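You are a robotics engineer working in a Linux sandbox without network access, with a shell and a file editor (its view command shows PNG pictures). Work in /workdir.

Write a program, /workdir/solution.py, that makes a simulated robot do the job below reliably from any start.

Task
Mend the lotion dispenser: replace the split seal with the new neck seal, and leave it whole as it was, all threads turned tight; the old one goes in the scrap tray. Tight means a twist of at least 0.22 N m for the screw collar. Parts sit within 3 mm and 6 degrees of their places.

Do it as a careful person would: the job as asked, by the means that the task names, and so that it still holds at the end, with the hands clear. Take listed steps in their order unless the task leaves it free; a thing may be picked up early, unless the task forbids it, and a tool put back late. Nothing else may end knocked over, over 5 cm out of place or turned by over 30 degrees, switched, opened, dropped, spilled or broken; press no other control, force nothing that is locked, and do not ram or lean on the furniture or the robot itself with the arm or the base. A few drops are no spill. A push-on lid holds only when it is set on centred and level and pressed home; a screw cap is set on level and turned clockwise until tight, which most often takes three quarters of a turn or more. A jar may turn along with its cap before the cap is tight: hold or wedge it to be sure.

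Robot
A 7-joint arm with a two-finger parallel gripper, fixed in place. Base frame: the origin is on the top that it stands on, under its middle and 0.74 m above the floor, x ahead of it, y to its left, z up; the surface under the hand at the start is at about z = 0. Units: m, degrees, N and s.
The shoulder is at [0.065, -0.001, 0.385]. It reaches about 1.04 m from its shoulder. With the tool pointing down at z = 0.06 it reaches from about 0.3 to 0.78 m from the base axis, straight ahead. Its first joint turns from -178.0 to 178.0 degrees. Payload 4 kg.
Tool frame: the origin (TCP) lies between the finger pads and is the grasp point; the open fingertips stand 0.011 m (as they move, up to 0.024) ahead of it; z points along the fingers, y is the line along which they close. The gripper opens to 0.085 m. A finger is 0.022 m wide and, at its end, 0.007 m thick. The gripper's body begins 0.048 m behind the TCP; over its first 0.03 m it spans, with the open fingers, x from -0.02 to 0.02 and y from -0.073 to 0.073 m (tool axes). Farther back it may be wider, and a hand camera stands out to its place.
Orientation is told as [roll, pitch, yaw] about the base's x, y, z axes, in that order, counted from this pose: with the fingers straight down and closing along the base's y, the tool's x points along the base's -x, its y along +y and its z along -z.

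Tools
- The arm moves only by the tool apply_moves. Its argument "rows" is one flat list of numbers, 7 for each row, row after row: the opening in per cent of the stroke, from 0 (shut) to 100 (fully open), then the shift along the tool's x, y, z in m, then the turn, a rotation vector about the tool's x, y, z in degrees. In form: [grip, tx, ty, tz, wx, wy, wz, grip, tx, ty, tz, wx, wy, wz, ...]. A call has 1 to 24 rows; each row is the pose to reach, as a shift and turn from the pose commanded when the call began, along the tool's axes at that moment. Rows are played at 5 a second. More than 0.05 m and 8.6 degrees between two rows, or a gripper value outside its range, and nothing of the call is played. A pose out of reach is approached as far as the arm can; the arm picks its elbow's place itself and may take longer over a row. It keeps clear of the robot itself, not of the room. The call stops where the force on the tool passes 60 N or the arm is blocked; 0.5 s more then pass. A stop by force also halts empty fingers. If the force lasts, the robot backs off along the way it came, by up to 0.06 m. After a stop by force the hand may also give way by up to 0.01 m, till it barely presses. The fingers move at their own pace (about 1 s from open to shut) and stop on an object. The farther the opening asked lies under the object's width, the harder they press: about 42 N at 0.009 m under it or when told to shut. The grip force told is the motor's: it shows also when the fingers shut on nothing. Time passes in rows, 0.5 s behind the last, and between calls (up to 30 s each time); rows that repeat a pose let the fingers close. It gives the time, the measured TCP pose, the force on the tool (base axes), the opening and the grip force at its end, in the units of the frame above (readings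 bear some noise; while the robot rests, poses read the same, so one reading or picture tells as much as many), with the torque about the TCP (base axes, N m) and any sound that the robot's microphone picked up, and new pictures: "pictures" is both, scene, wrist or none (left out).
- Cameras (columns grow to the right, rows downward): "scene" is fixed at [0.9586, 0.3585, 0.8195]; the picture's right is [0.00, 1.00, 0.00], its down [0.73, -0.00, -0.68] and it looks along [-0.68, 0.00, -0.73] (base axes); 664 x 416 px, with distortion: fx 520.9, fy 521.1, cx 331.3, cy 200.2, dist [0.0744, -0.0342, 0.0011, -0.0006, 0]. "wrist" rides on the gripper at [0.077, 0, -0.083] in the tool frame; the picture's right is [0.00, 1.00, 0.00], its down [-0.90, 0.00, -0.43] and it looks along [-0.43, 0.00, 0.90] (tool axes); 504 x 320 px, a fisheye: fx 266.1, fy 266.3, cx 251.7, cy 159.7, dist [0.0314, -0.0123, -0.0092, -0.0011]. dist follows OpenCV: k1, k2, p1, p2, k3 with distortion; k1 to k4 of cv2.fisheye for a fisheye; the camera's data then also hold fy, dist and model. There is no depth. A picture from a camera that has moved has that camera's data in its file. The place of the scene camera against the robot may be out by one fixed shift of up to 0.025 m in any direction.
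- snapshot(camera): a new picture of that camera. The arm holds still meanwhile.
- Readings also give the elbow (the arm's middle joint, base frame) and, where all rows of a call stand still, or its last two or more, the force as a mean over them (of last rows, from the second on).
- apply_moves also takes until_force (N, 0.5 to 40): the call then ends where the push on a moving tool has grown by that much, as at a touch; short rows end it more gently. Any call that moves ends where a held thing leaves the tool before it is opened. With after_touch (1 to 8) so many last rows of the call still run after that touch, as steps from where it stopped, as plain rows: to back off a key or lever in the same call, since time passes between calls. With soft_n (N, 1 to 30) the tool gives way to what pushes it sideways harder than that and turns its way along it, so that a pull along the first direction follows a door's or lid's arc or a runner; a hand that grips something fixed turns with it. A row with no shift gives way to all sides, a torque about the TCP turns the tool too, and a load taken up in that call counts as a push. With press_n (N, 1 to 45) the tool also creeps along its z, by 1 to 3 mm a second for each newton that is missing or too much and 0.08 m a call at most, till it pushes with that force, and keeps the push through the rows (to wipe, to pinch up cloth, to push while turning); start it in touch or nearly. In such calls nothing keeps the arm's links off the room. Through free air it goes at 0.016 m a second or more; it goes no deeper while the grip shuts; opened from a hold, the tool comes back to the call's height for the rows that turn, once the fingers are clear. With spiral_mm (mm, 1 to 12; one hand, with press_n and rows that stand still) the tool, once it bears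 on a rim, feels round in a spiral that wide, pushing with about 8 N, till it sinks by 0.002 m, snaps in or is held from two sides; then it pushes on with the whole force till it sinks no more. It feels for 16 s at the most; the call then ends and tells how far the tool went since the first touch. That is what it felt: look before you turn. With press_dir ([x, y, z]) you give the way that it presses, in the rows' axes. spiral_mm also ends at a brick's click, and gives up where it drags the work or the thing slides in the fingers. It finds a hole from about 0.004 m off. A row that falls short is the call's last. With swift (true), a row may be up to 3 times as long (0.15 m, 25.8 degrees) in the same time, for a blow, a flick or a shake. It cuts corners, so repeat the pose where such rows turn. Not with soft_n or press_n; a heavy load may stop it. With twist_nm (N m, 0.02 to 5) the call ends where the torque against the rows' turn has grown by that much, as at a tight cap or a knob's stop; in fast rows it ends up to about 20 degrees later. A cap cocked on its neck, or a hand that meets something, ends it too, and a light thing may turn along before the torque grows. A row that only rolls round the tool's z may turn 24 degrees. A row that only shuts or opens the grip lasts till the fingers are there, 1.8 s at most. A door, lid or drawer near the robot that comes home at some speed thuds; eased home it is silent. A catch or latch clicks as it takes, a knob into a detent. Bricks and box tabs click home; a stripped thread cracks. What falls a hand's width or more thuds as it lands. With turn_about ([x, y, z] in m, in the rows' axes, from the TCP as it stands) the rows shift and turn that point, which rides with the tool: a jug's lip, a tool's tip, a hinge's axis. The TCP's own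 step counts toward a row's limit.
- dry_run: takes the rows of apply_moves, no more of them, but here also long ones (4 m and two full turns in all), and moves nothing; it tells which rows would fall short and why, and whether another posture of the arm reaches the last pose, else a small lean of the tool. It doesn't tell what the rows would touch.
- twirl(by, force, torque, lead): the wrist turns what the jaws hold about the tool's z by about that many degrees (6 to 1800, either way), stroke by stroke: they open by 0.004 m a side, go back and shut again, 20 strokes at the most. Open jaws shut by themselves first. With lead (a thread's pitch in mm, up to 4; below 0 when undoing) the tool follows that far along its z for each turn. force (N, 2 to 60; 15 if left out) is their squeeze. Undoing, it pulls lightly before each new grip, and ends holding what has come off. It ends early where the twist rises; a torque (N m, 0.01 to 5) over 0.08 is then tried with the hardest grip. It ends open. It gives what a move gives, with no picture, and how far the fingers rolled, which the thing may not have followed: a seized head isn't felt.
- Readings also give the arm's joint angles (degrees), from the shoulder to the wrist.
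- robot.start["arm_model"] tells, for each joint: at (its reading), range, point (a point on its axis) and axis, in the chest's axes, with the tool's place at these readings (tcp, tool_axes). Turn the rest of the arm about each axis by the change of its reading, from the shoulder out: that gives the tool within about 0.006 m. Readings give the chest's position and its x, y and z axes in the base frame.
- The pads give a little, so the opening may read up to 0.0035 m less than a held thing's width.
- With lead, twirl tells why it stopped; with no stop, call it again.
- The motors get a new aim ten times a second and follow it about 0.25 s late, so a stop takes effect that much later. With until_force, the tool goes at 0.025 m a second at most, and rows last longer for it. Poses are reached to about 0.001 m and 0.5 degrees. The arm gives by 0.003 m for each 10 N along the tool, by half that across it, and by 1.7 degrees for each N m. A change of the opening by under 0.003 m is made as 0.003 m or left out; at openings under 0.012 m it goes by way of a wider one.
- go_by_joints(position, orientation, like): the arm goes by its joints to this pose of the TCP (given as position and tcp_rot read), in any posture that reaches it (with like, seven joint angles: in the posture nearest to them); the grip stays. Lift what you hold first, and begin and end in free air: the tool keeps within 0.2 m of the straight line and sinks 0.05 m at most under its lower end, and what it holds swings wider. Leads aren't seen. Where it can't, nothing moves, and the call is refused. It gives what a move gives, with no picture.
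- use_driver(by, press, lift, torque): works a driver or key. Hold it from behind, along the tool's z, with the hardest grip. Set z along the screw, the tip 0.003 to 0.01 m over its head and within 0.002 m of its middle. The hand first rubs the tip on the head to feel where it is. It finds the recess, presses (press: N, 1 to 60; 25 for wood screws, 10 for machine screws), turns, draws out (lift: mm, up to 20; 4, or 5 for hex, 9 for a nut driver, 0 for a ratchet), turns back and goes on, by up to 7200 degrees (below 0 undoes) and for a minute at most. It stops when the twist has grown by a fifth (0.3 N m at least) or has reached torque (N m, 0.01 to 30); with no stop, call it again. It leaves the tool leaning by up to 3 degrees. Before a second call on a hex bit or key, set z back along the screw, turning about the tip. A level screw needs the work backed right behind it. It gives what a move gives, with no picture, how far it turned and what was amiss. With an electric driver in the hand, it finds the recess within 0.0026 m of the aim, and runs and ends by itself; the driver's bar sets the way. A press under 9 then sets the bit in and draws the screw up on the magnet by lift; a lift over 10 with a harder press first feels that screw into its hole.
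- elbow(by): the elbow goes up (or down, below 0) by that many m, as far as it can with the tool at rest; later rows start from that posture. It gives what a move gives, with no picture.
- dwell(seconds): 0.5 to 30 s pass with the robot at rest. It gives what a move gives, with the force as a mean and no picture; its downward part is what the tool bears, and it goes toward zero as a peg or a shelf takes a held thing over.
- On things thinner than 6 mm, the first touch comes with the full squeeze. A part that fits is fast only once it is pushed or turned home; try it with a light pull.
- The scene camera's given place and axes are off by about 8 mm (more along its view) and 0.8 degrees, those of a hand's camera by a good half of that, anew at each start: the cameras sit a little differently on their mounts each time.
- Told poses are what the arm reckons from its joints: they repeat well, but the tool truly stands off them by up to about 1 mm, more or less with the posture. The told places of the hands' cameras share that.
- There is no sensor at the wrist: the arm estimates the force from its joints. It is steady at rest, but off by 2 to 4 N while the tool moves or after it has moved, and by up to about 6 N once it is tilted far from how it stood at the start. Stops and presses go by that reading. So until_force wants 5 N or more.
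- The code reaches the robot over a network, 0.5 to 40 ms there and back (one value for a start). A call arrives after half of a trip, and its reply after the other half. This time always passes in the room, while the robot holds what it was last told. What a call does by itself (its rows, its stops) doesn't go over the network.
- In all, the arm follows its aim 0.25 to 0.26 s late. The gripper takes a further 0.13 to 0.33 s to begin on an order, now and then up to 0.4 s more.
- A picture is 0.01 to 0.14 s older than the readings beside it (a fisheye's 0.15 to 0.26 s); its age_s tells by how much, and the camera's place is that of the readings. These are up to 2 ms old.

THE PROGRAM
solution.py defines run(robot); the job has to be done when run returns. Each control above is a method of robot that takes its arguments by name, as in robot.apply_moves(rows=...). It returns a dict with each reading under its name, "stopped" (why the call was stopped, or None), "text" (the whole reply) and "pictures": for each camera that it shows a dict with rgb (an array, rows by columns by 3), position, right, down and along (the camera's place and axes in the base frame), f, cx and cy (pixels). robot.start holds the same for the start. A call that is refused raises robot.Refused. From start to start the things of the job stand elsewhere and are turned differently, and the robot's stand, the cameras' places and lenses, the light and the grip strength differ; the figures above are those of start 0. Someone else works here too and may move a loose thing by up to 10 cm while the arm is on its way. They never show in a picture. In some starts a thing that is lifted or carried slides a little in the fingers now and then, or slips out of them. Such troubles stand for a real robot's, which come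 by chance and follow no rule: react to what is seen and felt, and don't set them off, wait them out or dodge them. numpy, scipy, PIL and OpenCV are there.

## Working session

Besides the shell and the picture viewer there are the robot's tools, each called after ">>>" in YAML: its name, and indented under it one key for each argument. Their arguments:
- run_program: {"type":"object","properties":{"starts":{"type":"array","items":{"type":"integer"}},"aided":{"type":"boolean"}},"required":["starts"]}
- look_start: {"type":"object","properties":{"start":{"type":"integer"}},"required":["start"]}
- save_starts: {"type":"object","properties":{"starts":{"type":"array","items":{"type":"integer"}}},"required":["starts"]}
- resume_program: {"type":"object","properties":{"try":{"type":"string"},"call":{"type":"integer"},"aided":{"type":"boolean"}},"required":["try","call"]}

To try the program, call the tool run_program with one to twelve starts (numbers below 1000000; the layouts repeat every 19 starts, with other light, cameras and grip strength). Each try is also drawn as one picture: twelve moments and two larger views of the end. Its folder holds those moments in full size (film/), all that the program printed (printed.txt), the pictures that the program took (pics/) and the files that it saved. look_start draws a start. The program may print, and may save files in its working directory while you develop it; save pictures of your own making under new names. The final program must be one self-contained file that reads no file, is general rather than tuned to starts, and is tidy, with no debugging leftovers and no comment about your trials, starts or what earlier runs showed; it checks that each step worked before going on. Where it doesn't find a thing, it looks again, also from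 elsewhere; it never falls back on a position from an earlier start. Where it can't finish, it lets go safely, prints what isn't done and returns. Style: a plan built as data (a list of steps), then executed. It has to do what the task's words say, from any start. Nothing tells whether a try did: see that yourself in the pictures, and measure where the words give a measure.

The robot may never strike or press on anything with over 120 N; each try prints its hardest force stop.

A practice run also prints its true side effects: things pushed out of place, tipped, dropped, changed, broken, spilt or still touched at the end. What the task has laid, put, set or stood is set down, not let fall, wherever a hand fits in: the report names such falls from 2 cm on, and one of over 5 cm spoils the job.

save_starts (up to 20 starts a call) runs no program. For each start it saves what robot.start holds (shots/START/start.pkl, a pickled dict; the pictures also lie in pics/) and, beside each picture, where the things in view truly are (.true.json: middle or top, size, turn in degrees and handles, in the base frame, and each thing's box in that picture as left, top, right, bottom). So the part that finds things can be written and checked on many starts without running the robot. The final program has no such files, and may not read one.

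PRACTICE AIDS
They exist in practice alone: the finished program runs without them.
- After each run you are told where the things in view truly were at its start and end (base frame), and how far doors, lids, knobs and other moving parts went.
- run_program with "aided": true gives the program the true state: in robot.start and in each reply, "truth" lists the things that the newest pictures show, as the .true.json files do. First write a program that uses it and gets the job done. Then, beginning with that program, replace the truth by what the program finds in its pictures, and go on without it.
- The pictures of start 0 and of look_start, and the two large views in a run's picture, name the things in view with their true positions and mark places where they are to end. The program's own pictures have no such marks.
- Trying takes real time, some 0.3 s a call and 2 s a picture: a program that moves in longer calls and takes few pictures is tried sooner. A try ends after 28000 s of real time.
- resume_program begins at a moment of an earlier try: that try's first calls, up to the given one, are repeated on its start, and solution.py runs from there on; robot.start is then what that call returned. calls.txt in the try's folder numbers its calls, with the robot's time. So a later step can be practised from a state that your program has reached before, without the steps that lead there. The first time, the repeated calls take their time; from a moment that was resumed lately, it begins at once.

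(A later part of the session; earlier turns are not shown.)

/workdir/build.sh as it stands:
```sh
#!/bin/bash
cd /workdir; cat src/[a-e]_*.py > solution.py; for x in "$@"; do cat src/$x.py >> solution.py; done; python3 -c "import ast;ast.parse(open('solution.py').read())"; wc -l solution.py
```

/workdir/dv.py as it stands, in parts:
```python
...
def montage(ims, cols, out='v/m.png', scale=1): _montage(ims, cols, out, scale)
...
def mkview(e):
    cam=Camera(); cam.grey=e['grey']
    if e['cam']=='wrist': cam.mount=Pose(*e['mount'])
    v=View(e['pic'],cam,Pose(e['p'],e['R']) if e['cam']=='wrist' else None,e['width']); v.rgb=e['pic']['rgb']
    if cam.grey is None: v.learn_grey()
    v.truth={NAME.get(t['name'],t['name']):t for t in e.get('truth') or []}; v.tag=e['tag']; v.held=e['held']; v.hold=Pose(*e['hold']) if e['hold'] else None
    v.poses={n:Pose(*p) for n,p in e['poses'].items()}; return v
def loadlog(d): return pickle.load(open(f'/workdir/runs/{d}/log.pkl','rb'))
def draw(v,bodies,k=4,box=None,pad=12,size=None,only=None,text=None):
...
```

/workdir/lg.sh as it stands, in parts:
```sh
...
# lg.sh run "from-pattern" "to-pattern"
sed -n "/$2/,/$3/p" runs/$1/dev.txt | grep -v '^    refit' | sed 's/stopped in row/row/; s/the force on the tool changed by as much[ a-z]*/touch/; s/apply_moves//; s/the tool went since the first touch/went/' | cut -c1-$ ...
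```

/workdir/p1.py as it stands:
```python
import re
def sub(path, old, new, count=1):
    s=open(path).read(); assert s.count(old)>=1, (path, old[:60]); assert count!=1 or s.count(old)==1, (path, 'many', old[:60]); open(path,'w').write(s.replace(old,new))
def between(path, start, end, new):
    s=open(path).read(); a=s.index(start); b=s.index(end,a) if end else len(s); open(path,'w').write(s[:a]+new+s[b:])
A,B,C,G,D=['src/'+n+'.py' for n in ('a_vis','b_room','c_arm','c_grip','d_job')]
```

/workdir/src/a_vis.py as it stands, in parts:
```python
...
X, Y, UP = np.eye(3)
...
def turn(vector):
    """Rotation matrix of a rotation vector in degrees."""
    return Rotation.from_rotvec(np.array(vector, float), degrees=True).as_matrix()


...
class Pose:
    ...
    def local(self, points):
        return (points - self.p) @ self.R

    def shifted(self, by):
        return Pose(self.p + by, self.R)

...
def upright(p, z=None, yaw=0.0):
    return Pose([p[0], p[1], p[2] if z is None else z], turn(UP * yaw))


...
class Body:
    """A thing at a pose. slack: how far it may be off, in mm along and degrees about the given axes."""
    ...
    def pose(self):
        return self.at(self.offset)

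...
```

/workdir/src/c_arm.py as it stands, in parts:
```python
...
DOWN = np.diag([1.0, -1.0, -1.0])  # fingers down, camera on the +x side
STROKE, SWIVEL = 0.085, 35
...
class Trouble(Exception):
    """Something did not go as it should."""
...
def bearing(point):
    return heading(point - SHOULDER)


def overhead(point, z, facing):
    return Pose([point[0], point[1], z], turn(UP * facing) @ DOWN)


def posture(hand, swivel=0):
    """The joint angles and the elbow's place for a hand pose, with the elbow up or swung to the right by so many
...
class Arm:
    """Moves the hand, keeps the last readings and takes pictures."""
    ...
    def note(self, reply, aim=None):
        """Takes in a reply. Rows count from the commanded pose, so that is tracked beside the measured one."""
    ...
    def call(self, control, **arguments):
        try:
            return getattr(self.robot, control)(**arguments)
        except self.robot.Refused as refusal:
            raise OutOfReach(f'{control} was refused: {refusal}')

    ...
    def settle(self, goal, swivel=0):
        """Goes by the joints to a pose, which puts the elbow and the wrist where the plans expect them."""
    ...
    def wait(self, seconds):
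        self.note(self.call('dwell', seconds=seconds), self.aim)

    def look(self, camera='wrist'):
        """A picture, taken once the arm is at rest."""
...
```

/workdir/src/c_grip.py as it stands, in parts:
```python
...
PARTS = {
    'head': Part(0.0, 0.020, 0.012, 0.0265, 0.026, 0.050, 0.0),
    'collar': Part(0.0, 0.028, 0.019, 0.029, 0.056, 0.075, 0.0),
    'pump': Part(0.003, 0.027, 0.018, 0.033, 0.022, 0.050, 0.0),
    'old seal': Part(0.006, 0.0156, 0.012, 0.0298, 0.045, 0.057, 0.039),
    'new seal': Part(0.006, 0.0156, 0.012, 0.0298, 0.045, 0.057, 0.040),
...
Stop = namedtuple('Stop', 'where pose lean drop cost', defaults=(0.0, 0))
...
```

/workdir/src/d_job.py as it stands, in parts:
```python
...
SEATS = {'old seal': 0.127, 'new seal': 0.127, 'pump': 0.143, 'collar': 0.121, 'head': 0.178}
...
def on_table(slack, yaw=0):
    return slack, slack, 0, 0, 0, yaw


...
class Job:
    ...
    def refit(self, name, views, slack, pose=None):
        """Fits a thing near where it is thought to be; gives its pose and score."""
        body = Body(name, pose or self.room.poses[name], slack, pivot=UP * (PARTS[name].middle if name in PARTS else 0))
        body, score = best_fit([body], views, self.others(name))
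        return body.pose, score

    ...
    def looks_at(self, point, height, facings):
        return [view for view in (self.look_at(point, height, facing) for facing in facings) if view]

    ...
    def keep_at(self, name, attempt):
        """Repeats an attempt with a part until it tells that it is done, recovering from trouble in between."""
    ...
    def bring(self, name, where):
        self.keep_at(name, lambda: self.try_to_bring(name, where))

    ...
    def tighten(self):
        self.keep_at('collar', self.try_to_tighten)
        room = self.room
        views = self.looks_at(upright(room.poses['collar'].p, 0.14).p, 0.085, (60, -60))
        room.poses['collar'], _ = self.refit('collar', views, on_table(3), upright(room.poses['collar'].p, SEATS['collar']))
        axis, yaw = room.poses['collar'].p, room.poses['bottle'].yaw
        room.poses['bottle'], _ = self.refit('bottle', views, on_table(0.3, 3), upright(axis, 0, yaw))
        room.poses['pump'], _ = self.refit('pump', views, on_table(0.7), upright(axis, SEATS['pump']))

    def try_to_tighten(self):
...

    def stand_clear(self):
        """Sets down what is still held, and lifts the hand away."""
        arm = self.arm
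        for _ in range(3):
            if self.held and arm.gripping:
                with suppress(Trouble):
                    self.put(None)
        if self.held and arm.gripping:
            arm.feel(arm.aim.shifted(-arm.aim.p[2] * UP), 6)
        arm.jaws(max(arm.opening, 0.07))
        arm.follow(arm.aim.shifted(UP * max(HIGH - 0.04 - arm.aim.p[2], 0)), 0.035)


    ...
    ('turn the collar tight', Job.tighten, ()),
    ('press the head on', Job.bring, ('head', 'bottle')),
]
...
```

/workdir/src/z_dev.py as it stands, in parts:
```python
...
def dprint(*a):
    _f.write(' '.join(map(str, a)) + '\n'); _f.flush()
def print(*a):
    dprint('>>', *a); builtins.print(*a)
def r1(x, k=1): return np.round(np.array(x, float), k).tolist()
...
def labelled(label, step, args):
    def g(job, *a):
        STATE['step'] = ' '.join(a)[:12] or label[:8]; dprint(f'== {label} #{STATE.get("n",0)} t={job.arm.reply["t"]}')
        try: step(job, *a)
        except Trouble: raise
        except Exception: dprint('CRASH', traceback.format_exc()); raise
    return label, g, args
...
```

```bash
cd /workdir; cat > p5.py <<'E'
from p1 import *
sub(D,"""        self.keep_at('collar', self.try_to_tighten)
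        room = self.room
        views = self.looks_at(upright(room.poses['collar'].p, 0.14).p, 0.085, (60, -60))
        room.poses['collar'], _ = self.refit('collar', views, on_table(3), upright(room.poses['collar'].p, SEATS['collar']))
        axis, yaw = room.poses['collar'].p, room.poses['bottle'].yaw
        room.poses['bottle'], _ = self.refit('bottle', views, on_table(0.3, 3), upright(axis, 0, yaw))
        room.poses['pump'], _ = self.refit('pump', views, on_table(0.7), upright(axis, SEATS['pump']))
""","""        self.keep_at('collar', self.try_to_tighten)
""")
sub(D,"    def stand_clear(self):",'''    def look_at_stem(self):
        """Measures the stem and the bottle anew, since the bottle has some play in its nest."""
        poses = self.room.poses
        views = self.looks_at(upright(poses['collar'].p, 0.14).p, 0.085, (60, -60))
        poses['collar'], _ = self.refit('collar', views, on_table(3), upright(poses['collar'].p, SEATS['collar']))
        poses['bottle'], _ = self.refit('bottle', views, on_table(0.3, 3), upright(poses['collar'].p, 0, poses['bottle'].yaw))
        poses['pump'], _ = self.refit('pump', views, on_table(0.7), upright(poses['collar'].p, SEATS['pump']))

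    def stand_clear(self):''')
sub(D,"    ('press the head on',","    ('look at the stem', Job.look_at_stem, ()),\n    ('press the head on',")
E
python3 p5.py; cat > src/y_inject.py <<'E'


INJECT = dict(p=0.45, only=None)
_play, _take = Arm.play, Job.take
def take(self, name, where):
    if 'rng' not in STATE:
        STATE['rng'] = np.random.default_rng(int(self.robot.start['pictures']['scene']['rgb'].astype(np.int64).sum())); STATE['seen'] = set()
    STATE['left'] = None
    _take(self, name, where)
    rng, key = STATE['rng'], (STATE.get('step'), STATE.get('cycle'))
    if key not in STATE['seen']:
        STATE['seen'].add(key)
        if rng.random() < INJECT['p'] and (INJECT['only'] is None or name in INJECT['only']):
            goal = self.goal(name, where)[0].pose.p
            STATE['left'] = rng.uniform(0.0, 1) * (np.linalg.norm((goal - self.arm.hand.p)[:2]) + (0 if name == 'pump' else 0.12))
Job.take = take
def play(self, poses, **options):
    job = STATE['job']
    if job.held and STATE.get('left') is not None and not options:
        for i, (a, b) in enumerate(zip([self.aim] + poses, poses)):
            STATE['left'] -= np.linalg.norm(a.p - b.p)
            if STATE['left'] < 0:
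                STATE['left'] = None
                poses = (poses + poses[-1:] * 2)[:i + 1]
                rows = self.rows(poses); shut = self.opening
                for k in range(max(i - 2, 0), len(poses)): rows[7 * k] = 100 * (PARTS[job.held].width + 0.005) / STROKE
                self.note(self.call('apply_moves', rows=rows), poses[-1]); self.wait(0.5); _play(self, [self.aim] * 2); self.wait(2); self.look('scene')
                t, b = TRUTH.get(job.held, {}), job.room.poses['bottle']
                dprint('INJECT', job.held, '#%d' % STATE['n'], 'from', r1(b.local(self.hand.p), 2), 'to', r1(b.local(np.array(t.get('centre', (0, 0, 0)))), 3), 'tilt', t.get('tilt'))
                raise Trouble('injected drop')
    _play(self, poses, **options)
Arm.play = play
E
cat > src/y_pump.py <<'E'

INJECT.update(p=1, only=['pump'])
def cycle(k):
    def step(job, *a):
        STATE['cycle'] = k; job.bring(*a)
    return step
PLAN = PLAN[:3] + [labelled(f'cycle {k} {w}', cycle(k), ('pump', w)) for k in range(3) for w in ('stand', 'bottle')]
_goal = Job.goal
def goal(self, name, where):
    if name == 'pump' and where == 'bottle': return [Stop(where, upright(self.room.poses['old seal'].p, SEATS[name]), 25)]
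    return _goal(self, name, where)
Job.goal = goal
E
./build.sh z_dev y_inject y_pump
```

```text
1887 solution.py
```

>>> run_program:
  starts: [203,205,206,212]
  aided: true

```text
start 203: the program ran to its end; ended at 1876 s after 957 calls; force stops 0; side effects: none; picture: runs/031_start203/film.png
truly, at the start (base frame, m): neck seal middle [0.504, -0.105, 0.008], turned 111.0 degrees; lotion pump middle [0.45, 0.01, 0.12], turned 0.0 degrees; screw collar middle [0.45, 0.01, 0.135], turned 0.0 degrees; pump head middle [0.47, 0.01, 0.189], turned 0.0 degrees; scrap top [0.606, 0.025, 0.004], turned 77.0 degrees; bulk lotion bottle middle [0.45, 0.01, 0.069], turned 0.0 degrees; scrap tray middle [0.606, 0.025, 0.011], turned 77.0 degrees
truly, at the end (base frame, m): neck seal middle [0.504, -0.105, 0.008], turned 111.0 degrees; lotion pump middle [0.449, 0.01, 0.12], turned 171.0 degrees; screw collar middle [0.539, -0.22, 0.014], turned 154.0 degrees; pump head middle [0.412, -0.154, 0.011], turned -19.0 degrees; split seal middle [0.449, 0.01, 0.135], turned 0.0 degrees; scrap top [0.606, 0.025, 0.004], turned 77.0 degrees; bulk lotion bottle middle [0.45, 0.01, 0.069], turned 0.0 degrees; scrap tray middle [0.606, 0.025, 0.011], turned 77.0 degrees; dispenser leaflet middle [0.749, 0.223, 0.133], turned 1.0 degrees
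  pump: injected drop
  pump: injected drop
  pump: injected drop
  pump: the pump does not go down into its place
  pump: it has slipped out of the fingers
  pump: the fingers met something on the way in
  pump: the fingers met something on the way in
  pump: injected drop
  pump: injected drop
  pump: injected drop
The dispenser is mended.

start 205: the program ran to its end; ended at 1021 s after 558 calls; force stops 0; side effects: none; picture: runs/031_start205/film.png
truly, at the start (base frame, m): neck seal middle [0.625, -0.01, 0.008], turned -2.0 degrees; lotion pump middle [0.45, 0.01, 0.12], turned 0.0 degrees; screw collar middle [0.45, 0.01, 0.135], turned 0.0 degrees; pump head middle [0.47, 0.01, 0.189], turned 0.0 degrees; scrap top [0.652, -0.134, 0.004], turned 18.0 degrees; bulk lotion bottle middle [0.45, 0.01, 0.069], turned 0.0 degrees; scrap tray middle [0.652, -0.134, 0.011], turned 18.0 degrees
truly, at the end (base frame, m): neck seal middle [0.625, -0.01, 0.008], turned -2.0 degrees; lotion pump middle [0.1, 0.155, 0.017], turned 22.0 degrees; screw collar middle [0.345, -0.185, 0.014], turned -162.0 degrees; pump head middle [0.469, -0.157, 0.011], turned -21.0 degrees; split seal middle [0.45, 0.01, 0.135], turned 0.0 degrees; scrap top [0.652, -0.134, 0.004], turned 18.0 degrees; bulk lotion bottle middle [0.45, 0.01, 0.069], turned 0.0 degrees
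  collar: it has slipped out of the fingers
  pump: injected drop
Stopped: the pump is not to be seen. Not done: cycle 0 stand; cycle 0 bottle; cycle 1 stand; cycle 1 bottle; cycle 2 stand; cycle 2 bottle.

start 206: the program ran to its end; ended at 878 s after 463 calls; force stops 0; side effects: lp pump on the floor; picture: runs/031_start206/film.png
truly, at the start (base frame, m): neck seal middle [0.548, 0.047, 0.008], turned -24.0 degrees; lotion pump middle [0.4, 0.11, 0.12], turned 0.0 degrees; screw collar middle [0.4, 0.11, 0.135], turned 0.0 degrees; pump head middle [0.42, 0.11, 0.189], turned 0.0 degrees; scrap top [0.591, -0.074, 0.004], turned 63.0 degrees; bulk lotion bottle middle [0.4, 0.11, 0.069], turned 0.0 degrees; dispenser leaflet middle [0.599, 0.34, 0.133], turned 7.0 degrees
truly, at the end (base frame, m): neck seal middle [0.548, 0.047, 0.008], turned -24.0 degrees; screw collar middle [0.62, 0.145, 0.014], turned 177.0 degrees; pump head middle [0.42, -0.055, 0.011], turned -9.0 degrees; split seal middle [0.399, 0.11, 0.135], turned 0.0 degrees; scrap top [0.591, -0.074, 0.004], turned 63.0 degrees; bulk lotion bottle middle [0.4, 0.11, 0.069], turned 0.0 degrees; dispenser leaflet middle [0.598, 0.343, 0.133], turned 6.0 degrees; scrap tray middle [0.591, -0.074, 0.011], turned 63.0 degrees
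  pump: injected drop
Stopped: the pump is not to be seen. Not done: cycle 0 stand; cycle 0 bottle; cycle 1 stand; cycle 1 bottle; cycle 2 stand; cycle 2 bottle.

start 212: the program ran to its end; ended at 1412 s after 748 calls; force stops 0; side effects: lp pump is still touched; picture: runs/031_start212/film.png
truly, at the start (base frame, m): neck seal middle [0.5, 0.387, 0.008], turned -167.0 degrees; lotion pump middle [0.311, 0.396, 0.12], turned 45.0 degrees; screw collar middle [0.311, 0.396, 0.135], turned 45.0 degrees; pump head middle [0.325, 0.41, 0.189], turned 45.0 degrees; scrap top [0.407, 0.55, 0.004], turned 60.0 degrees; bulk lotion bottle middle [0.311, 0.396, 0.069], turned 45.0 degrees
truly, at the end (base frame, m): neck seal middle [0.5, 0.387, 0.008], turned -167.0 degrees; lotion pump middle [0.309, 0.428, 0.207], turned -82.0 degrees; screw collar middle [0.178, 0.504, 0.014], turned 170.0 degrees; pump head middle [0.449, 0.282, 0.011], turned 36.0 degrees; split seal middle [0.311, 0.396, 0.135], turned 47.0 degrees; scrap top [0.407, 0.55, 0.004], turned 60.0 degrees; bulk lotion bottle middle [0.311, 0.396, 0.069], turned 47.0 degrees; scrap tray middle [0.407, 0.55, 0.011], turned 60.0 degrees; dispenser leaflet middle [0.351, 0.788, 0.133], turned 38.0 degrees
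  pump: injected drop
  pump: injected drop
  pump: injected drop
  pump: go_by_joints was refused: it found no way there; nothing moved
  pump: go_by_joints was refused: it found no way there; nothing moved
  pump: go_by_joints was refused: it found no way there; nothing moved
  pump: go_by_joints was refused: it found no way there; nothing moved
  pump: go_by_joints was refused: it found no way there; nothing moved
  pump: go_by_joints was refused: it found no way there; nothing moved
  pump: go_by_joints was refused: it found no way there; nothing moved
  pump: go_by_joints was refused: it found no way there; nothing moved
  pump: go_by_joints was refused: it found no way there; nothing moved
  pump: go_by_joints was refused: it found no way there; nothing moved
  pump: go_by_joints was refused: it found no way there; nothing moved
  pump: go_by_joints was refused: it found no way there; nothing moved
Stopped: the pump keeps giving trouble. Not done: cycle 1 stand; cycle 1 bottle; cycle 2 stand; cycle 2 bottle.
```

```bash
cd /workdir; f() { grep -v '^    refit' | sed 's/stopped in row/row/; s/the force on the tool changed by as much[ a-z]*/touch/; s/apply_moves//; s/the tool went since the first touch/went/; s/out of reach, approached as far as the arm can/OOR/' | cut -c1-${1:-170}; }; for s in 203 205 206 212; do echo "### $s"; grep "INJECT\|inspect\|>>\|thud" runs/031_start$s/dev.txt | f | uniq | head -32; done
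```

```text
### 203
    #86 185.1   {'heard': 'thud'} [0.2884, 0.0088, 0.2707] [-1.4, 0.1, 2.4] 0.0275
INJECT pump #91 from [-0.16, -0.0, 0.27] to [-0.157, 0.002, 0.079] tilt 0
>>   pump: injected drop
    inspect [22] #116 pump True [288.2, 9.8, 102.0] tilt 0 err [-1.8, -1.2, -1.0] tilt 0.0/0
    #157 296.8   {'heard': 'thud'} [0.3858, 0.0092, 0.2892] [-2.0, 0.8, 1.5] 0.0275
INJECT pump #162 from [-0.06, -0.0, 0.29] to [-0.055, -0.2, 0.017] tilt 79
>>   pump: injected drop
    inspect [35] #188 pump False [449.0, 10.0, 139.7]
    inspect [38] #200 pump False [397.1, -189.7, 31.8]
    inspect [44] #223 pump True [411.6, -201.9, 21.4] tilt 80 err [-2.2, 0.4, 0.2] tilt 80.0/79
    inspect [53] #272 pump True [287.2, 9.3, 102.0] tilt 0 err [-1.8, -0.7, -1.0] tilt 0.0/0
    #309 589.7   {'heard': 'thud'} [0.2874, 0.0091, 0.2916] [0.7, -0.5, 0.7] 0.0275
INJECT pump #314 from [-0.16, 0.0, 0.29] to [-0.239, 0.122, 0.017] tilt 79
>>   pump: injected drop
    inspect [66] #350 pump True [190.0, 114.9, 21.9] tilt 79 err [-0.4, -0.4, 0.5] tilt 79.4/79
>>   pump: the pump does not go down into its place
>>   pump: it has slipped out of the fingers
    inspect [76] #410 pump False [527.3, -172.7, 39.8]
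    inspect [79] #421 pump True [531.3, -173.2, 20.3] tilt 81 err [-2.6, -0.4, -0.6] tilt 80.7/79
>>   pump: the fingers met something on the way in
    inspect [86] #454 pump True [534.1, -159.7, 20.8] tilt 80 err [-2.4, 0.3, -0.3] tilt 80.2/80
>>   pump: the fingers met something on the way in
    inspect [93] #489 pump True [533.8, -159.8, 20.8] tilt 80 err [-2.6, 0.1, -0.3] tilt 80.1/80
    inspect [102] #536 pump True [605.7, -125.9, 20.7] tilt 80 err [-1.4, -0.5, -0.7] tilt 79.6/80
    #575 1123.5   {'heard': 'thud'} [0.3848, 0.009, 0.2895] [-1.6, 0.8, -1.0] 0.0275
INJECT pump #580 from [-0.06, -0.0, 0.29] to [-0.206, 0.038, 0.017] tilt 79
>>   pump: injected drop
    inspect [115] #606 pump True [231.2, 24.9, 21.7] tilt 80 err [-1.3, -0.1, 0.6] tilt 80.0/79
INJECT pump #649 from [-0.06, -0.0, 0.29] to [-0.109, 0.006, 0.116] tilt 95
>>   pump: injected drop
    inspect [128] #673 pump True [312.8, 14.7, 114.5] tilt 95 err [-1.3, -0.5, 0.6] tilt 94.8/95
    inspect [137] #718 pump True [602.9, -138.2, 20.7] tilt 80 err [-1.6, 0.1, -0.6] tilt 79.7/80
### 205
    #77 176.6  row 11: the held thing left the tool; the command {'heard': 'thud'} [0.3572, -0.1622, 0.2432] [1.8, 0.4, 0.4] 0.0183
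>>   collar: it has slipped out of the fingers
    inspect [22] #105 collar True [328.2, -260.2, 28.0] tilt 180 err [-0.8, 0.8, -0.0] tilt 180.0/180
    inspect [31] #165 collar True [327.0, -219.2, 0.0] tilt 0 err [-1.0, 0.8, -0.0] tilt 0.0/0
    #206 379.7 dwell  {'heard': 'thud'} [0.2895, 0.0105, 0.2918] [1.7, 0.9, 0.4] 0.0272
INJECT pump #210 from [-0.16, -0.0, 0.29] to [-0.35, 0.142, 0.017] tilt 79
>>   pump: injected drop
    inspect [44] #235 pump False [449.7, 9.7, 135.0]
    inspect [47] #246 pump False [288.6, 10.9, 92.6]
    inspect [53] #268 pump False [450.9, 10.9, 140.5]
    inspect [56] #298 pump False [523.2, 199.1, 34.2]
    inspect [62] #324 pump False [285.5, 11.7, 95.4]
    inspect [65] #335 pump False [448.6, 11.1, 140.3]
    inspect [71] #365 pump False [448.9, 9.3, 138.5]
    inspect [77] #388 pump False [449.6, 9.5, 134.5]
    inspect [80] #399 pump False [288.9, 11.5, 92.6]
    inspect [86] #430 pump False [570.0, 158.9, 35.9]
    inspect [89] #442 pump False [450.1, 10.8, 139.9]
    inspect [95] #465 pump False [452.5, 11.0, 138.3]
    inspect [101] #494 pump False [448.0, 9.4, 140.4]
    inspect [103] #517 pump False [565.6, 215.0, 49.8]
    inspect [109] #557 pump False [285.5, 8.9, 96.7]
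    inspect [109] #557 pump False [679.3, 511.8, 21.8]
>> Stopped: the pump is not to be seen. Not done: cycle 0 stand; cycle 0 bottle; cycle 1 stand; cycle 1 bottle; cycle 2 stand; cycle 2 bottle.
### 206
    #88 183.1 dwell  {'heard': 'thud, thud'} [0.3695, 0.1105, 0.2918] [1.1, -0.4, 1.3] 0.0276
INJECT pump #92 from [-0.03, 0.0, 0.29] to [-0.089, -0.538, -0.723] tilt 79
>>   pump: injected drop
    inspect [22] #116 pump False [399.3, 110.4, 139.6]
    inspect [25] #127 pump False [237.1, 109.9, 96.0]
    inspect [31] #150 pump False [398.8, 109.1, 138.8]
    inspect [34] #161 pump False [546.7, 213.7, 30.8]
    inspect [40] #184 pump False [400.4, 110.2, 137.6]
    inspect [43] #196 pump False [234.8, 108.7, 97.9]
    inspect [49] #226 pump False [399.9, 109.4, 139.9]
    inspect [51] #249 pump False [369.4, 528.4, 20.3]
    inspect [57] #279 pump False [400.2, 110.6, 140.7]
    inspect [60] #290 pump False [237.9, 110.8, 95.9]
    inspect [66] #313 pump False [398.3, 109.7, 137.2]
    inspect [69] #324 pump False [233.7, 111.5, 99.1]
    inspect [75] #346 pump False [399.0, 111.5, 138.9]
    inspect [78] #357 pump False [452.6, 182.0, 75.5]
    inspect [84] #393 pump False [498.5, 261.2, 33.9]
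    inspect [87] #409 pump False [498.5, 261.2, 33.9]
    inspect [93] #451 pump False [237.5, 107.9, 97.3]
    inspect [96] #462 pump False [399.1, 110.0, 139.1]
>> Stopped: the pump is not to be seen. Not done: cycle 0 stand; cycle 0 bottle; cycle 1 stand; cycle 1 bottle; cycle 2 stand; cycle 2 bottle.
### 212
    #86 184.3   {'heard': 'thud'} [0.2421, 0.3282, 0.2923] [-1.3, -0.6, -0.2] 0.0273
INJECT pump #91 from [-0.1, 0.0, 0.29] to [-0.076, 0.051, 0.068] tilt 161
>>   pump: injected drop
    inspect [22] #115 pump False [311.6, 397.0, 139.6]
    inspect [25] #127 pump False [197.0, 283.0, 94.7]
    inspect [31] #150 pump False [311.9, 397.6, 140.1]
    inspect [34] #170 pump False [280.3, 595.1, 73.9]
    inspect [40] #195 pump False [308.7, 395.9, 139.3]
    inspect [43] #207 pump False [193.6, 281.2, 95.2]
    inspect [49] #237 pump False [312.1, 394.8, 135.5]
    inspect [52] #248 pump False [197.1, 280.0, 92.2]
    inspect [58] #270 pump False [196.9, 283.5, 93.7]
    inspect [61] #281 pump False [312.8, 397.8, 138.9]
    inspect [67] #307 pump False [281.2, 583.8, 31.0]
    inspect [70] #335 pump False [277.8, 596.8, 71.5]
    inspect [76] #358 pump False [313.0, 396.6, 141.8]
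    inspect [79] #371 pump False [214.6, 377.5, 44.2]
    inspect [85] #408 pump True [175.3, 458.4, 21.4] tilt 80 err [0.2, 0.3, 0.1] tilt 79.9/79
    #447 891.9   {'heard': 'thud'} [0.2644, 0.351, 0.2903] [-0.5, -0.8, 1.0] 0.0276
INJECT pump #452 from [-0.07, 0.0, 0.29] to [-0.093, 0.063, 0.017] tilt 79
>>   pump: injected drop
    inspect [98] #479 pump True [186.0, 393.5, 21.6] tilt 80 err [0.6, -0.2, 0.4] tilt 80.0/79
    inspect [107] #527 pump True [197.3, 284.0, 102.0] tilt 0 err [0.3, 1.0, -1.0] tilt 0.0/0
    #564 1124.2   {'heard': 'thud'} [0.1968, 0.2825, 0.2917] [0.7, -0.6, 1.1] 0.0276
INJECT pump #569 from [-0.16, -0.0, 0.29] to [-0.114, 0.046, 0.017] tilt 79
>>   pump: injected drop
    inspect [120] #597 pump True [220.5, 346.1, 21.9] tilt 79 err [-0.7, 1.3, 0.5] tilt 79.2/79
    inspect [129] #656 pump True [392.4, 131.9, 21.3] tilt 80 err [-0.3, 1.3, -0.0] tilt 79.6/79
>>   pump: go_by_joints was refused: it found no way there; nothing moved
>> Stopped: the pump keeps giving trouble. Not done: cycle 1 stand; cycle 1 bottle; cycle 2 stand; cycle 2 bottle.
```

```bash
cd /workdir; f() { grep -v '^    refit' | sed 's/stopped in row/row/; s/the force on the tool changed by as much[ a-z]*/touch/; s/apply_moves//; s/the tool went since the first touch/went/; s/out of reach, approached as far as the arm can/OOR/' | cut -c1-${1:-210}; }; tac runs/031_start212/dev.txt | sed '/INJECT/q' | tac | f | head -30; grep -B8 -A3 "slipped" runs/031_start205/dev.txt | f
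```

```text
INJECT pump #569 from [-0.16, -0.0, 0.29] to [-0.114, 0.046, 0.017] tilt 79
>>   pump: injected drop
    recover #572 held None [198.0, 283.0, 337.0]
    inspect [120] #597 pump True [220.5, 346.1, 21.9] tilt 79 err [-0.7, 1.3, 0.5] tilt 79.2/79
    choose_grip pump lean 1D roll 90 strain 6 at [160.0, 357.0, 29.0]
    measure [121] pump 0.87 [221.1, 345.3, 21.9] err [-0.1, 0.5, 0.5] tilt 79.2/79
    choose_grip pump lean 1D roll 90 strain 6 at [161.0, 356.0, 29.0]
    check_hold [122] pump in hand [-61.2, -0.2, 7.8] [0.2, -80.0, -0.2] sc 0.00 w 0.0075 f 33.8 err [0.2, -0.3, 1.0] tilt 79.2/79
    choose_stop table tilt 79 lean 1D roll 58 strain 4 at [363.0, 186.0, 29.0]
    check_hold [123] pump in hand [-61.2, -0.2, 7.8] [0.2, -80.0, -0.2] sc 0.00 w 0.0075 f 33.6 err [-0.3, -0.2, 0.4] tilt 78.7/79
    lower 0.4
    inspect [129] #656 pump True [392.4, 131.9, 21.3] tilt 80 err [-0.3, 1.3, -0.0] tilt 79.6/79
    choose_grip pump lean 37U roll 139 strain 9 at [404.0, 105.0, 35.0]
    measure [130] pump 0.95 [392.6, 132.9, 21.3] err [-0.1, 2.2, -0.0] tilt 79.6/79
    choose_grip pump lean 37U roll 139 strain 9 at [404.0, 106.0, 35.0]
    check_hold [131] pump in hand [16.4, 0.2, 26.0] [-0.4, -45.4, -0.2] sc 0.98 w 0.0219 f 33.2 err [0.6, 1.8, 1.7] tilt 79.7/79
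    choose_stop stand tilt 0 lean 45D roll 9 strain 1 at [195.0, 290.0, 132.0]
    #676 1324.5   {'OOR': "row 1 (row 1: the arm would meet the robot's body; short by 0.027 m and 0.0 degrees)"} [0.271, 0.2225, 0.3824] [0.1, -1.6, -1.4] 0.0219
>>   pump: go_by_joints was refused: it found no way there; nothing moved
    recover #679 held pump [311.0, 396.0, 410.0]
    choose_stop stand tilt 0 lean 45D roll 9 strain 1 at [195.0, 290.0, 132.0]
>>   pump: go_by_joints was refused: it found no way there; nothing moved
    recover #683 held pump [312.0, 396.0, 410.0]
    choose_stop stand tilt 0 lean 45D roll 9 strain 1 at [195.0, 290.0, 132.0]
>>   pump: go_by_joints was refused: it found no way there; nothing moved
    recover #687 held pump [311.0, 397.0, 410.0]
    choose_stop stand tilt 0 lean 45D roll 9 strain 1 at [195.0, 290.0, 132.0]
>>   pump: go_by_joints was refused: it found no way there; nothing moved
    recover #691 held pump [312.0, 397.0, 410.0]
    choose_stop stand tilt 0 lean 45D roll 9 strain 1 at [195.0, 290.0, 132.0]
    measure [15] collar 0.73 [450.1, 10.3, 121.0] err [0.1, 0.3, 0.0] tilt 0.0/0
    choose_grip collar lean 0D roll 0 strain 0 at [450.0, 10.0, 150.0]
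    #69 158.4 twirl it has come off its thread and is still held {'fingers rolled': -760.0} [0.4496, 0.0104, 0.1621] [-0.3, -0.1, -0.8] 0.056
    check_hold [16] collar in hand [0.6, 0.8, 27.9] [0.6, 0.8, 0.0] sc 0.54 w 0.0556 f 42.0 err [-1.6, 0.0, 1.3] tilt 0.5/0
    choose_stop table tilt 0 lean 1U roll 18 strain 1 at [345.0, -184.0, 28.0]
    #77 176.6  row 11: the held thing left the tool; the command {'heard': 'thud'} [0.3572, -0.1622, 0.2432] [1.8, 0.4, 0.4] 0.0183
>>   collar: it has slipped out of the fingers
    recover #82 held None [357.0, -162.0, 289.0]
    inspect [22] #105 collar True [328.2, -260.2, 28.0] tilt 180 err [-0.8, 0.8, -0.0] tilt 180.0/180
    choose_grip collar lean 65U roll -164 strain 11 at [340.0, -257.0, 21.0]
```

```bash
cd /workdir; sed -n '655,681p' runs/031_start212/calls.txt | cut -c1-220; cat > e31.py <<'E'
from dv import *
L=loadlog('031_start212'); ims=[]
for i in (17,18,19,77,78,79,80,81,82):
    v=mkview(L[i]); t=v.truth.get('pump'); print(i,v.tag,L[i]['call'],t and (t['centre'],t['tilt']))
    ims.append(draw(v,[Body('pump',v.poses['pump'])] if 'pump' in v.poses else [],box=(0,0,504,320) if L[i]['cam']=='wrist' else (80,40,584,360),k=1,text=f'{i} {v.tag}'))
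montage(ims,3)
E
python3 e31.py
```

```text
655 1293.2 s dwell
656 1293.2 s snapshot
657 1302.3 s apply_moves
658 1304.5 s apply_moves
659 1305.4 s apply_moves
660 1306.4 s dwell
661 1306.4 s snapshot
662 1307.6 s apply_moves
663 1310.0 s apply_moves
664 1311.7 s apply_moves
665 1312.7 s dwell
666 1314.0 s apply_moves
667 1314.7 s apply_moves
668 1315.7 s dwell
669 1315.8 s snapshot
670 1318.0 s apply_moves
671 1319.9 s apply_moves
672 1320.7 s apply_moves
673 1321.8 s apply_moves
674 1322.6 s apply_moves
675 1323.7 s apply_moves
676 1324.5 s apply_moves
677 1325.7 s apply_moves
678 1327.6 s apply_moves
679 1331.1 s dwell
680 1332.3 s apply_moves
681 1333.1 s apply_moves
17 pump stand look_at 98 ([0.221, 0.379, 0.068], 161)
18 pump stand look_at 101 ([0.221, 0.379, 0.068], 161)
19 pump stand look_at 104 ([0.221, 0.379, 0.068], 161)
77 pump stand look_at 363 ([0.221, 0.379, 0.068], 161)
78 pump stand look_at 367 ([0.221, 0.379, 0.068], 161)
79 pump stand look_at 371 ([0.197, 0.467, 0.017], 79)
80 pump stand look_at 380 ([0.197, 0.467, 0.017], 79)
81 pump stand look_at 388 ([0.197, 0.467, 0.017], 79)
82 pump stand look_at 394 ([0.197, 0.467, 0.017], 79)
```

View /workdir/v/m.png

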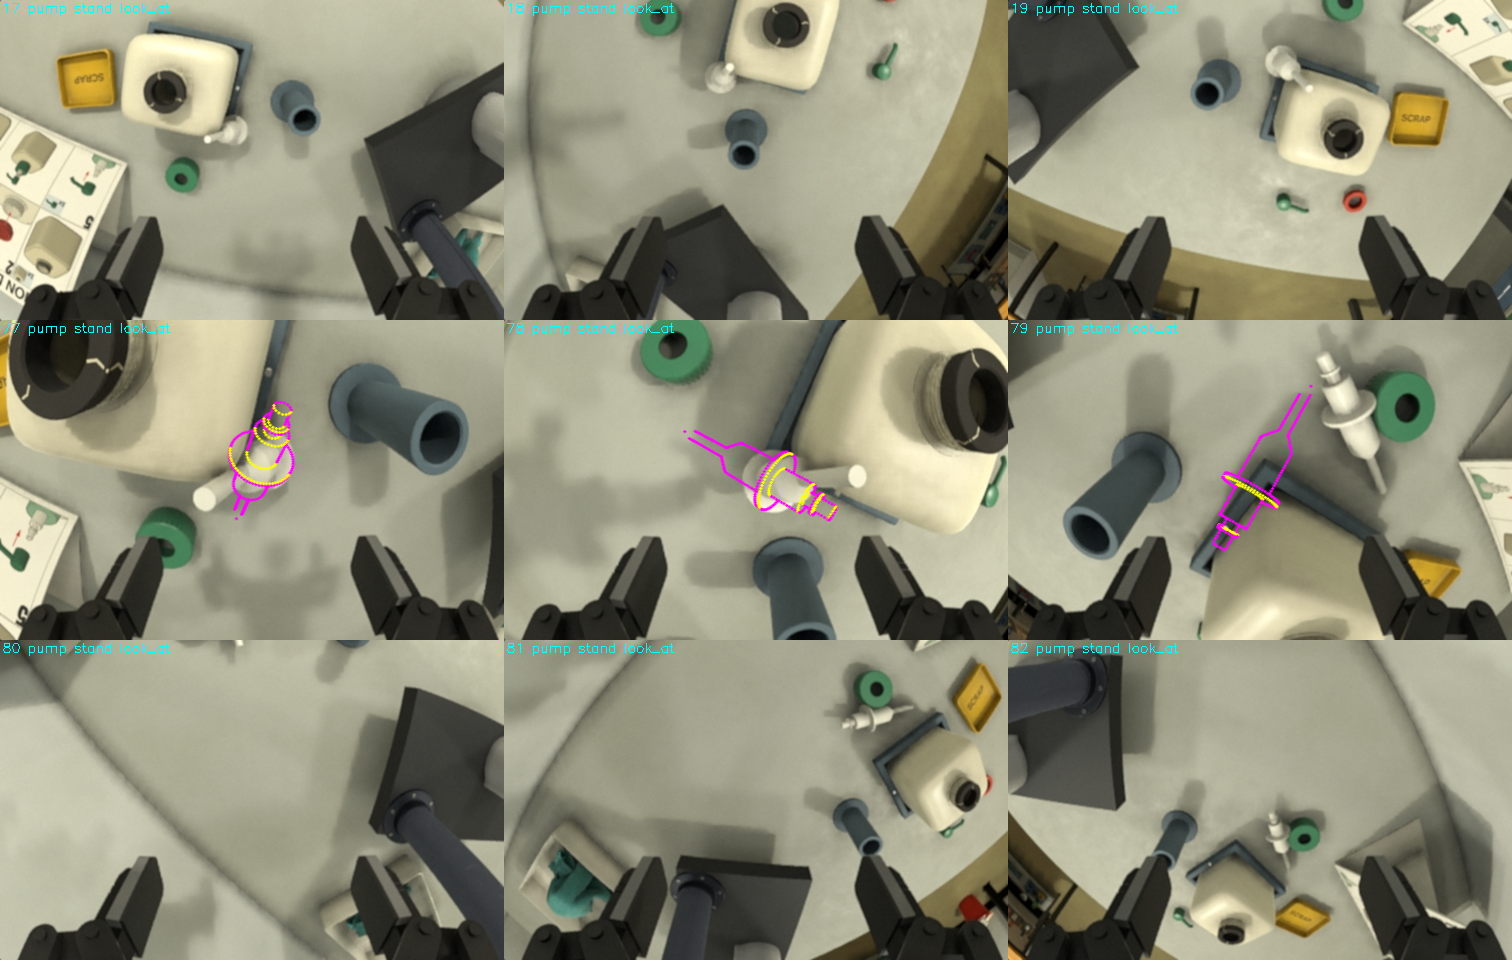

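```bash
cd /workdir; cat > src/y_exp.py <<'E'

def run(robot):
    arm = Arm(robot); arm.opening = 0
    P = builtins.print
    P(arm.reply['joint angles'], arm.reply['elbow'], r1(arm.hand.p,3), r1(arm.hand.R,2))
    hub = overhead(np.array([0.311,0.396,0]), 0.41, bearing(np.array([0.311,0.396,0])))
    P(r1(posture(hub).joints), r1(posture(arm.hand).joints))
    angles = Rotation.from_matrix(hub.R @ DOWN @ turn(UP * 180)).as_euler('xyz', degrees=True)
    for goal, sw in ((hub,0),(hub,35),(hub,-35),(arm.hand,0),(hub.shifted(-0.06*UP),0)):
        try: arm.settle(goal, sw); P('ok', sw, arm.reply['joint angles']); break
        except Trouble as e: P(e)
    try: r = robot.go_by_joints(position=hub.p.tolist(), orientation=angles.tolist()); P(r['joint angles'])
    except robot.Refused as e: P(e)
E
./build.sh z_dev y_exp
```

```text
1856 solution.py
```

>>> resume_program:
  try: "031_start212"
  call: 679

```text
start 212: the program ran to its end; ended at 1337 s after 2 calls; force stops 1, the hardest at 76 N; side effects: none; picture: runs/032_start212/film.png
truly, at the start (base frame, m): neck seal middle [0.5, 0.387, 0.008], turned -167.0 degrees; lotion pump middle [0.311, 0.396, 0.12], turned 45.0 degrees; screw collar middle [0.311, 0.396, 0.135], turned 45.0 degrees; pump head middle [0.325, 0.41, 0.189], turned 45.0 degrees; scrap top [0.407, 0.55, 0.004], turned 60.0 degrees; bulk lotion bottle middle [0.311, 0.396, 0.069], turned 45.0 degrees
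truly, at the end (base frame, m): neck seal middle [0.5, 0.387, 0.008], turned -167.0 degrees; lotion pump middle [0.296, 0.251, 0.017], turned -108.0 degrees; screw collar middle [0.18, 0.512, 0.014], turned 176.0 degrees; pump head middle [0.449, 0.282, 0.011], turned 36.0 degrees; split seal middle [0.311, 0.396, 0.135], turned 48.0 degrees; scrap top [0.407, 0.55, 0.004], turned 60.0 degrees; bulk lotion bottle middle [0.311, 0.396, 0.069], turned 47.0 degrees; scrap tray middle [0.407, 0.55, 0.011], turned 60.0 degrees
[18.8, 33.1, -67.2, 74.8, 28.5, 90.2, 6.9] [0.2758, 0.0641, 0.74] [0.307, 0.38, 0.439] [[0.02, 1.0, -0.03], [1.0, -0.02, 0.02], [0.02, -0.03, -1.0]]
[57.6, 22.2, 0.0, 77.8, 0.0, 79.9, -0.0] [55.7, 19.7, -0.0, 76.3, -1.9, 84.2, 33.1]
ok 0 [56.2, 22.4, -1.6, 77.5, 0.4, 80.2, -0.2]
[56.2, 22.5, -1.6, 77.5, 0.4, 80.2, -0.2]
```

```bash
cd /workdir; f() { grep -v '^    refit' | sed 's/stopped in row/row/; s/the force on the tool changed by as much[ a-z]*/touch/; s/apply_moves//; s/the tool went since the first touch/went/; s/out of reach, approached as far as the arm can/OOR/' | cut -c1-${1:-190}; }; sed -n '/INJECT pump #314/,/inspect \[102\]/p' runs/031_start203/dev.txt | f
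```

```text
INJECT pump #314 from [-0.16, 0.0, 0.29] to [-0.239, 0.122, 0.017] tilt 79
>>   pump: injected drop
    recover #317 held None [296.0, 9.0, 337.0]
    change_posture #336 (np.int64(35),)
    inspect [66] #350 pump True [190.0, 114.9, 21.9] tilt 79 err [-0.4, -0.4, 0.5] tilt 79.4/79
    choose_grip pump lean 25D roll 52 strain 38 at [181.0, 102.0, 40.0]
    measure [67] pump 0.86 [190.4, 115.6, 21.9] err [-0.0, 0.3, 0.5] tilt 79.4/79
    choose_grip pump lean 22D roll 87 strain 45 at [183.0, 104.0, 39.0]
    check_hold [68] pump in hand [18.6, -0.3, 13.0] [0.2, -95.0, 0.1] sc 0.86 w 0.0216 f 30.1 err [0.4, -0.1, 1.6] tilt 79.2/80
    choose_stop table tilt 79 lean 16D roll -15 strain 1 at [314.0, -215.0, 40.0]
    #366 692.5  row 8: the held thing left the tool; the commande {} [0.2264, -0.0036, 0.1592] [-0.9, 0.9, 0.7] 0.0101
    check_hold [69] pump in hand [18.6, -0.3, 13.0] [0.2, -95.0, 0.1] sc 0.34 w 0.0101 f 29.8 err [-51.7, -87.5, 26.0] tilt 78.7/66
    #374 712.2  row 4: touch{} [0.3141, -0.2152, 0.0512] [-0.5, -0.4, 0.7] 0.0101
    lower 11.6
>>   pump: the pump does not go down into its place
    recover #376 held pump [314.0, -215.0, 74.0]
    choose_stop table tilt 79 lean 16D roll 0 strain 0 at [592.0, -124.0, 40.0]
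    check_hold [70] pump in hand [18.6, -0.3, 13.0] [0.2, -95.0, 0.1] sc 0.30 w 0.0097 f 30.4 err [102.9, -24.4, 15.0] tilt 78.8/78
    #383 736.2  row 3: the held thing left the tool; the commande {} [0.5917, -0.1239, 0.0517] [-0.2, -0.8, 2.2] 0.0
>>   pump: it has slipped out of the fingers
    recover #387 held None [604.0, -127.0, 96.0]
    inspect [76] #410 pump False [527.3, -172.7, 39.8]
    inspect [79] #421 pump True [531.3, -173.2, 20.3] tilt 81 err [-2.6, -0.4, -0.6] tilt 80.7/79
    choose_grip pump lean 6D roll 5 strain 0 at [553.0, -179.0, 38.0]
    measure [80] pump 0.79 [530.2, -172.1, 20.3] err [-3.8, 0.4, -0.6] tilt 80.7/79
    choose_grip pump lean 6D roll 5 strain 0 at [552.0, -177.0, 38.0]
    #428 833.4  row 6: touch{} [0.5541, -0.1773, 0.0499] [-0.7, 0.1, 1.7] 0.05
>>   pump: the fingers met something on the way in
    recover #430 held None [557.0, -178.0, 94.0]
    inspect [86] #454 pump True [534.1, -159.7, 20.8] tilt 80 err [-2.4, 0.3, -0.3] tilt 80.2/80
    choose_grip pump lean 0D roll 11 strain 1 at [552.0, -162.0, 42.0]
    measure [87] pump 0.81 [533.3, -159.7, 20.8] err [-3.2, 0.2, -0.3] tilt 80.2/80
    choose_grip pump lean 5U roll 14 strain 1 at [550.0, -162.0, 39.0]
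    #462 907.4  row 6: touch{} [0.5487, -0.1618, 0.0491] [-0.6, 1.0, 1.0] 0.05
>>   pump: the fingers met something on the way in
    recover #464 held None [544.0, -161.0, 94.0]
    inspect [93] #489 pump True [533.8, -159.8, 20.8] tilt 80 err [-2.6, 0.1, -0.3] tilt 80.1/80
    choose_grip pump lean 15D roll 155 strain 10 at [552.0, -157.0, 41.0]
    measure [94] pump 0.88 [533.0, -159.7, 20.8] err [-3.4, 0.4, -0.3] tilt 80.1/80
    choose_grip pump lean 15D roll 155 strain 10 at [551.0, -157.0, 41.0]
    check_hold [95] pump in hand [17.1, -0.2, 20.8] [0.7, -79.9, 0.4] sc 0.79 w 0.0221 f 29.8 err [-3.2, 0.6, 1.4] tilt 79.8/80
    choose_stop table tilt 79 lean 1D roll 1 strain 0 at [589.0, -123.0, 43.0]
    check_hold [96] pump in hand [16.2, 0.3, 20.6] [0.8, -78.3, 0.5] sc 0.80 w 0.0216 f 30.1 err [-1.3, -0.1, 0.3] tilt 77.0/78
    lower -0.1
    inspect [102] #536 pump True [605.7, -125.9, 20.7] tilt 80 err [-1.4, -0.5, -0.7] tilt 79.6/80
```

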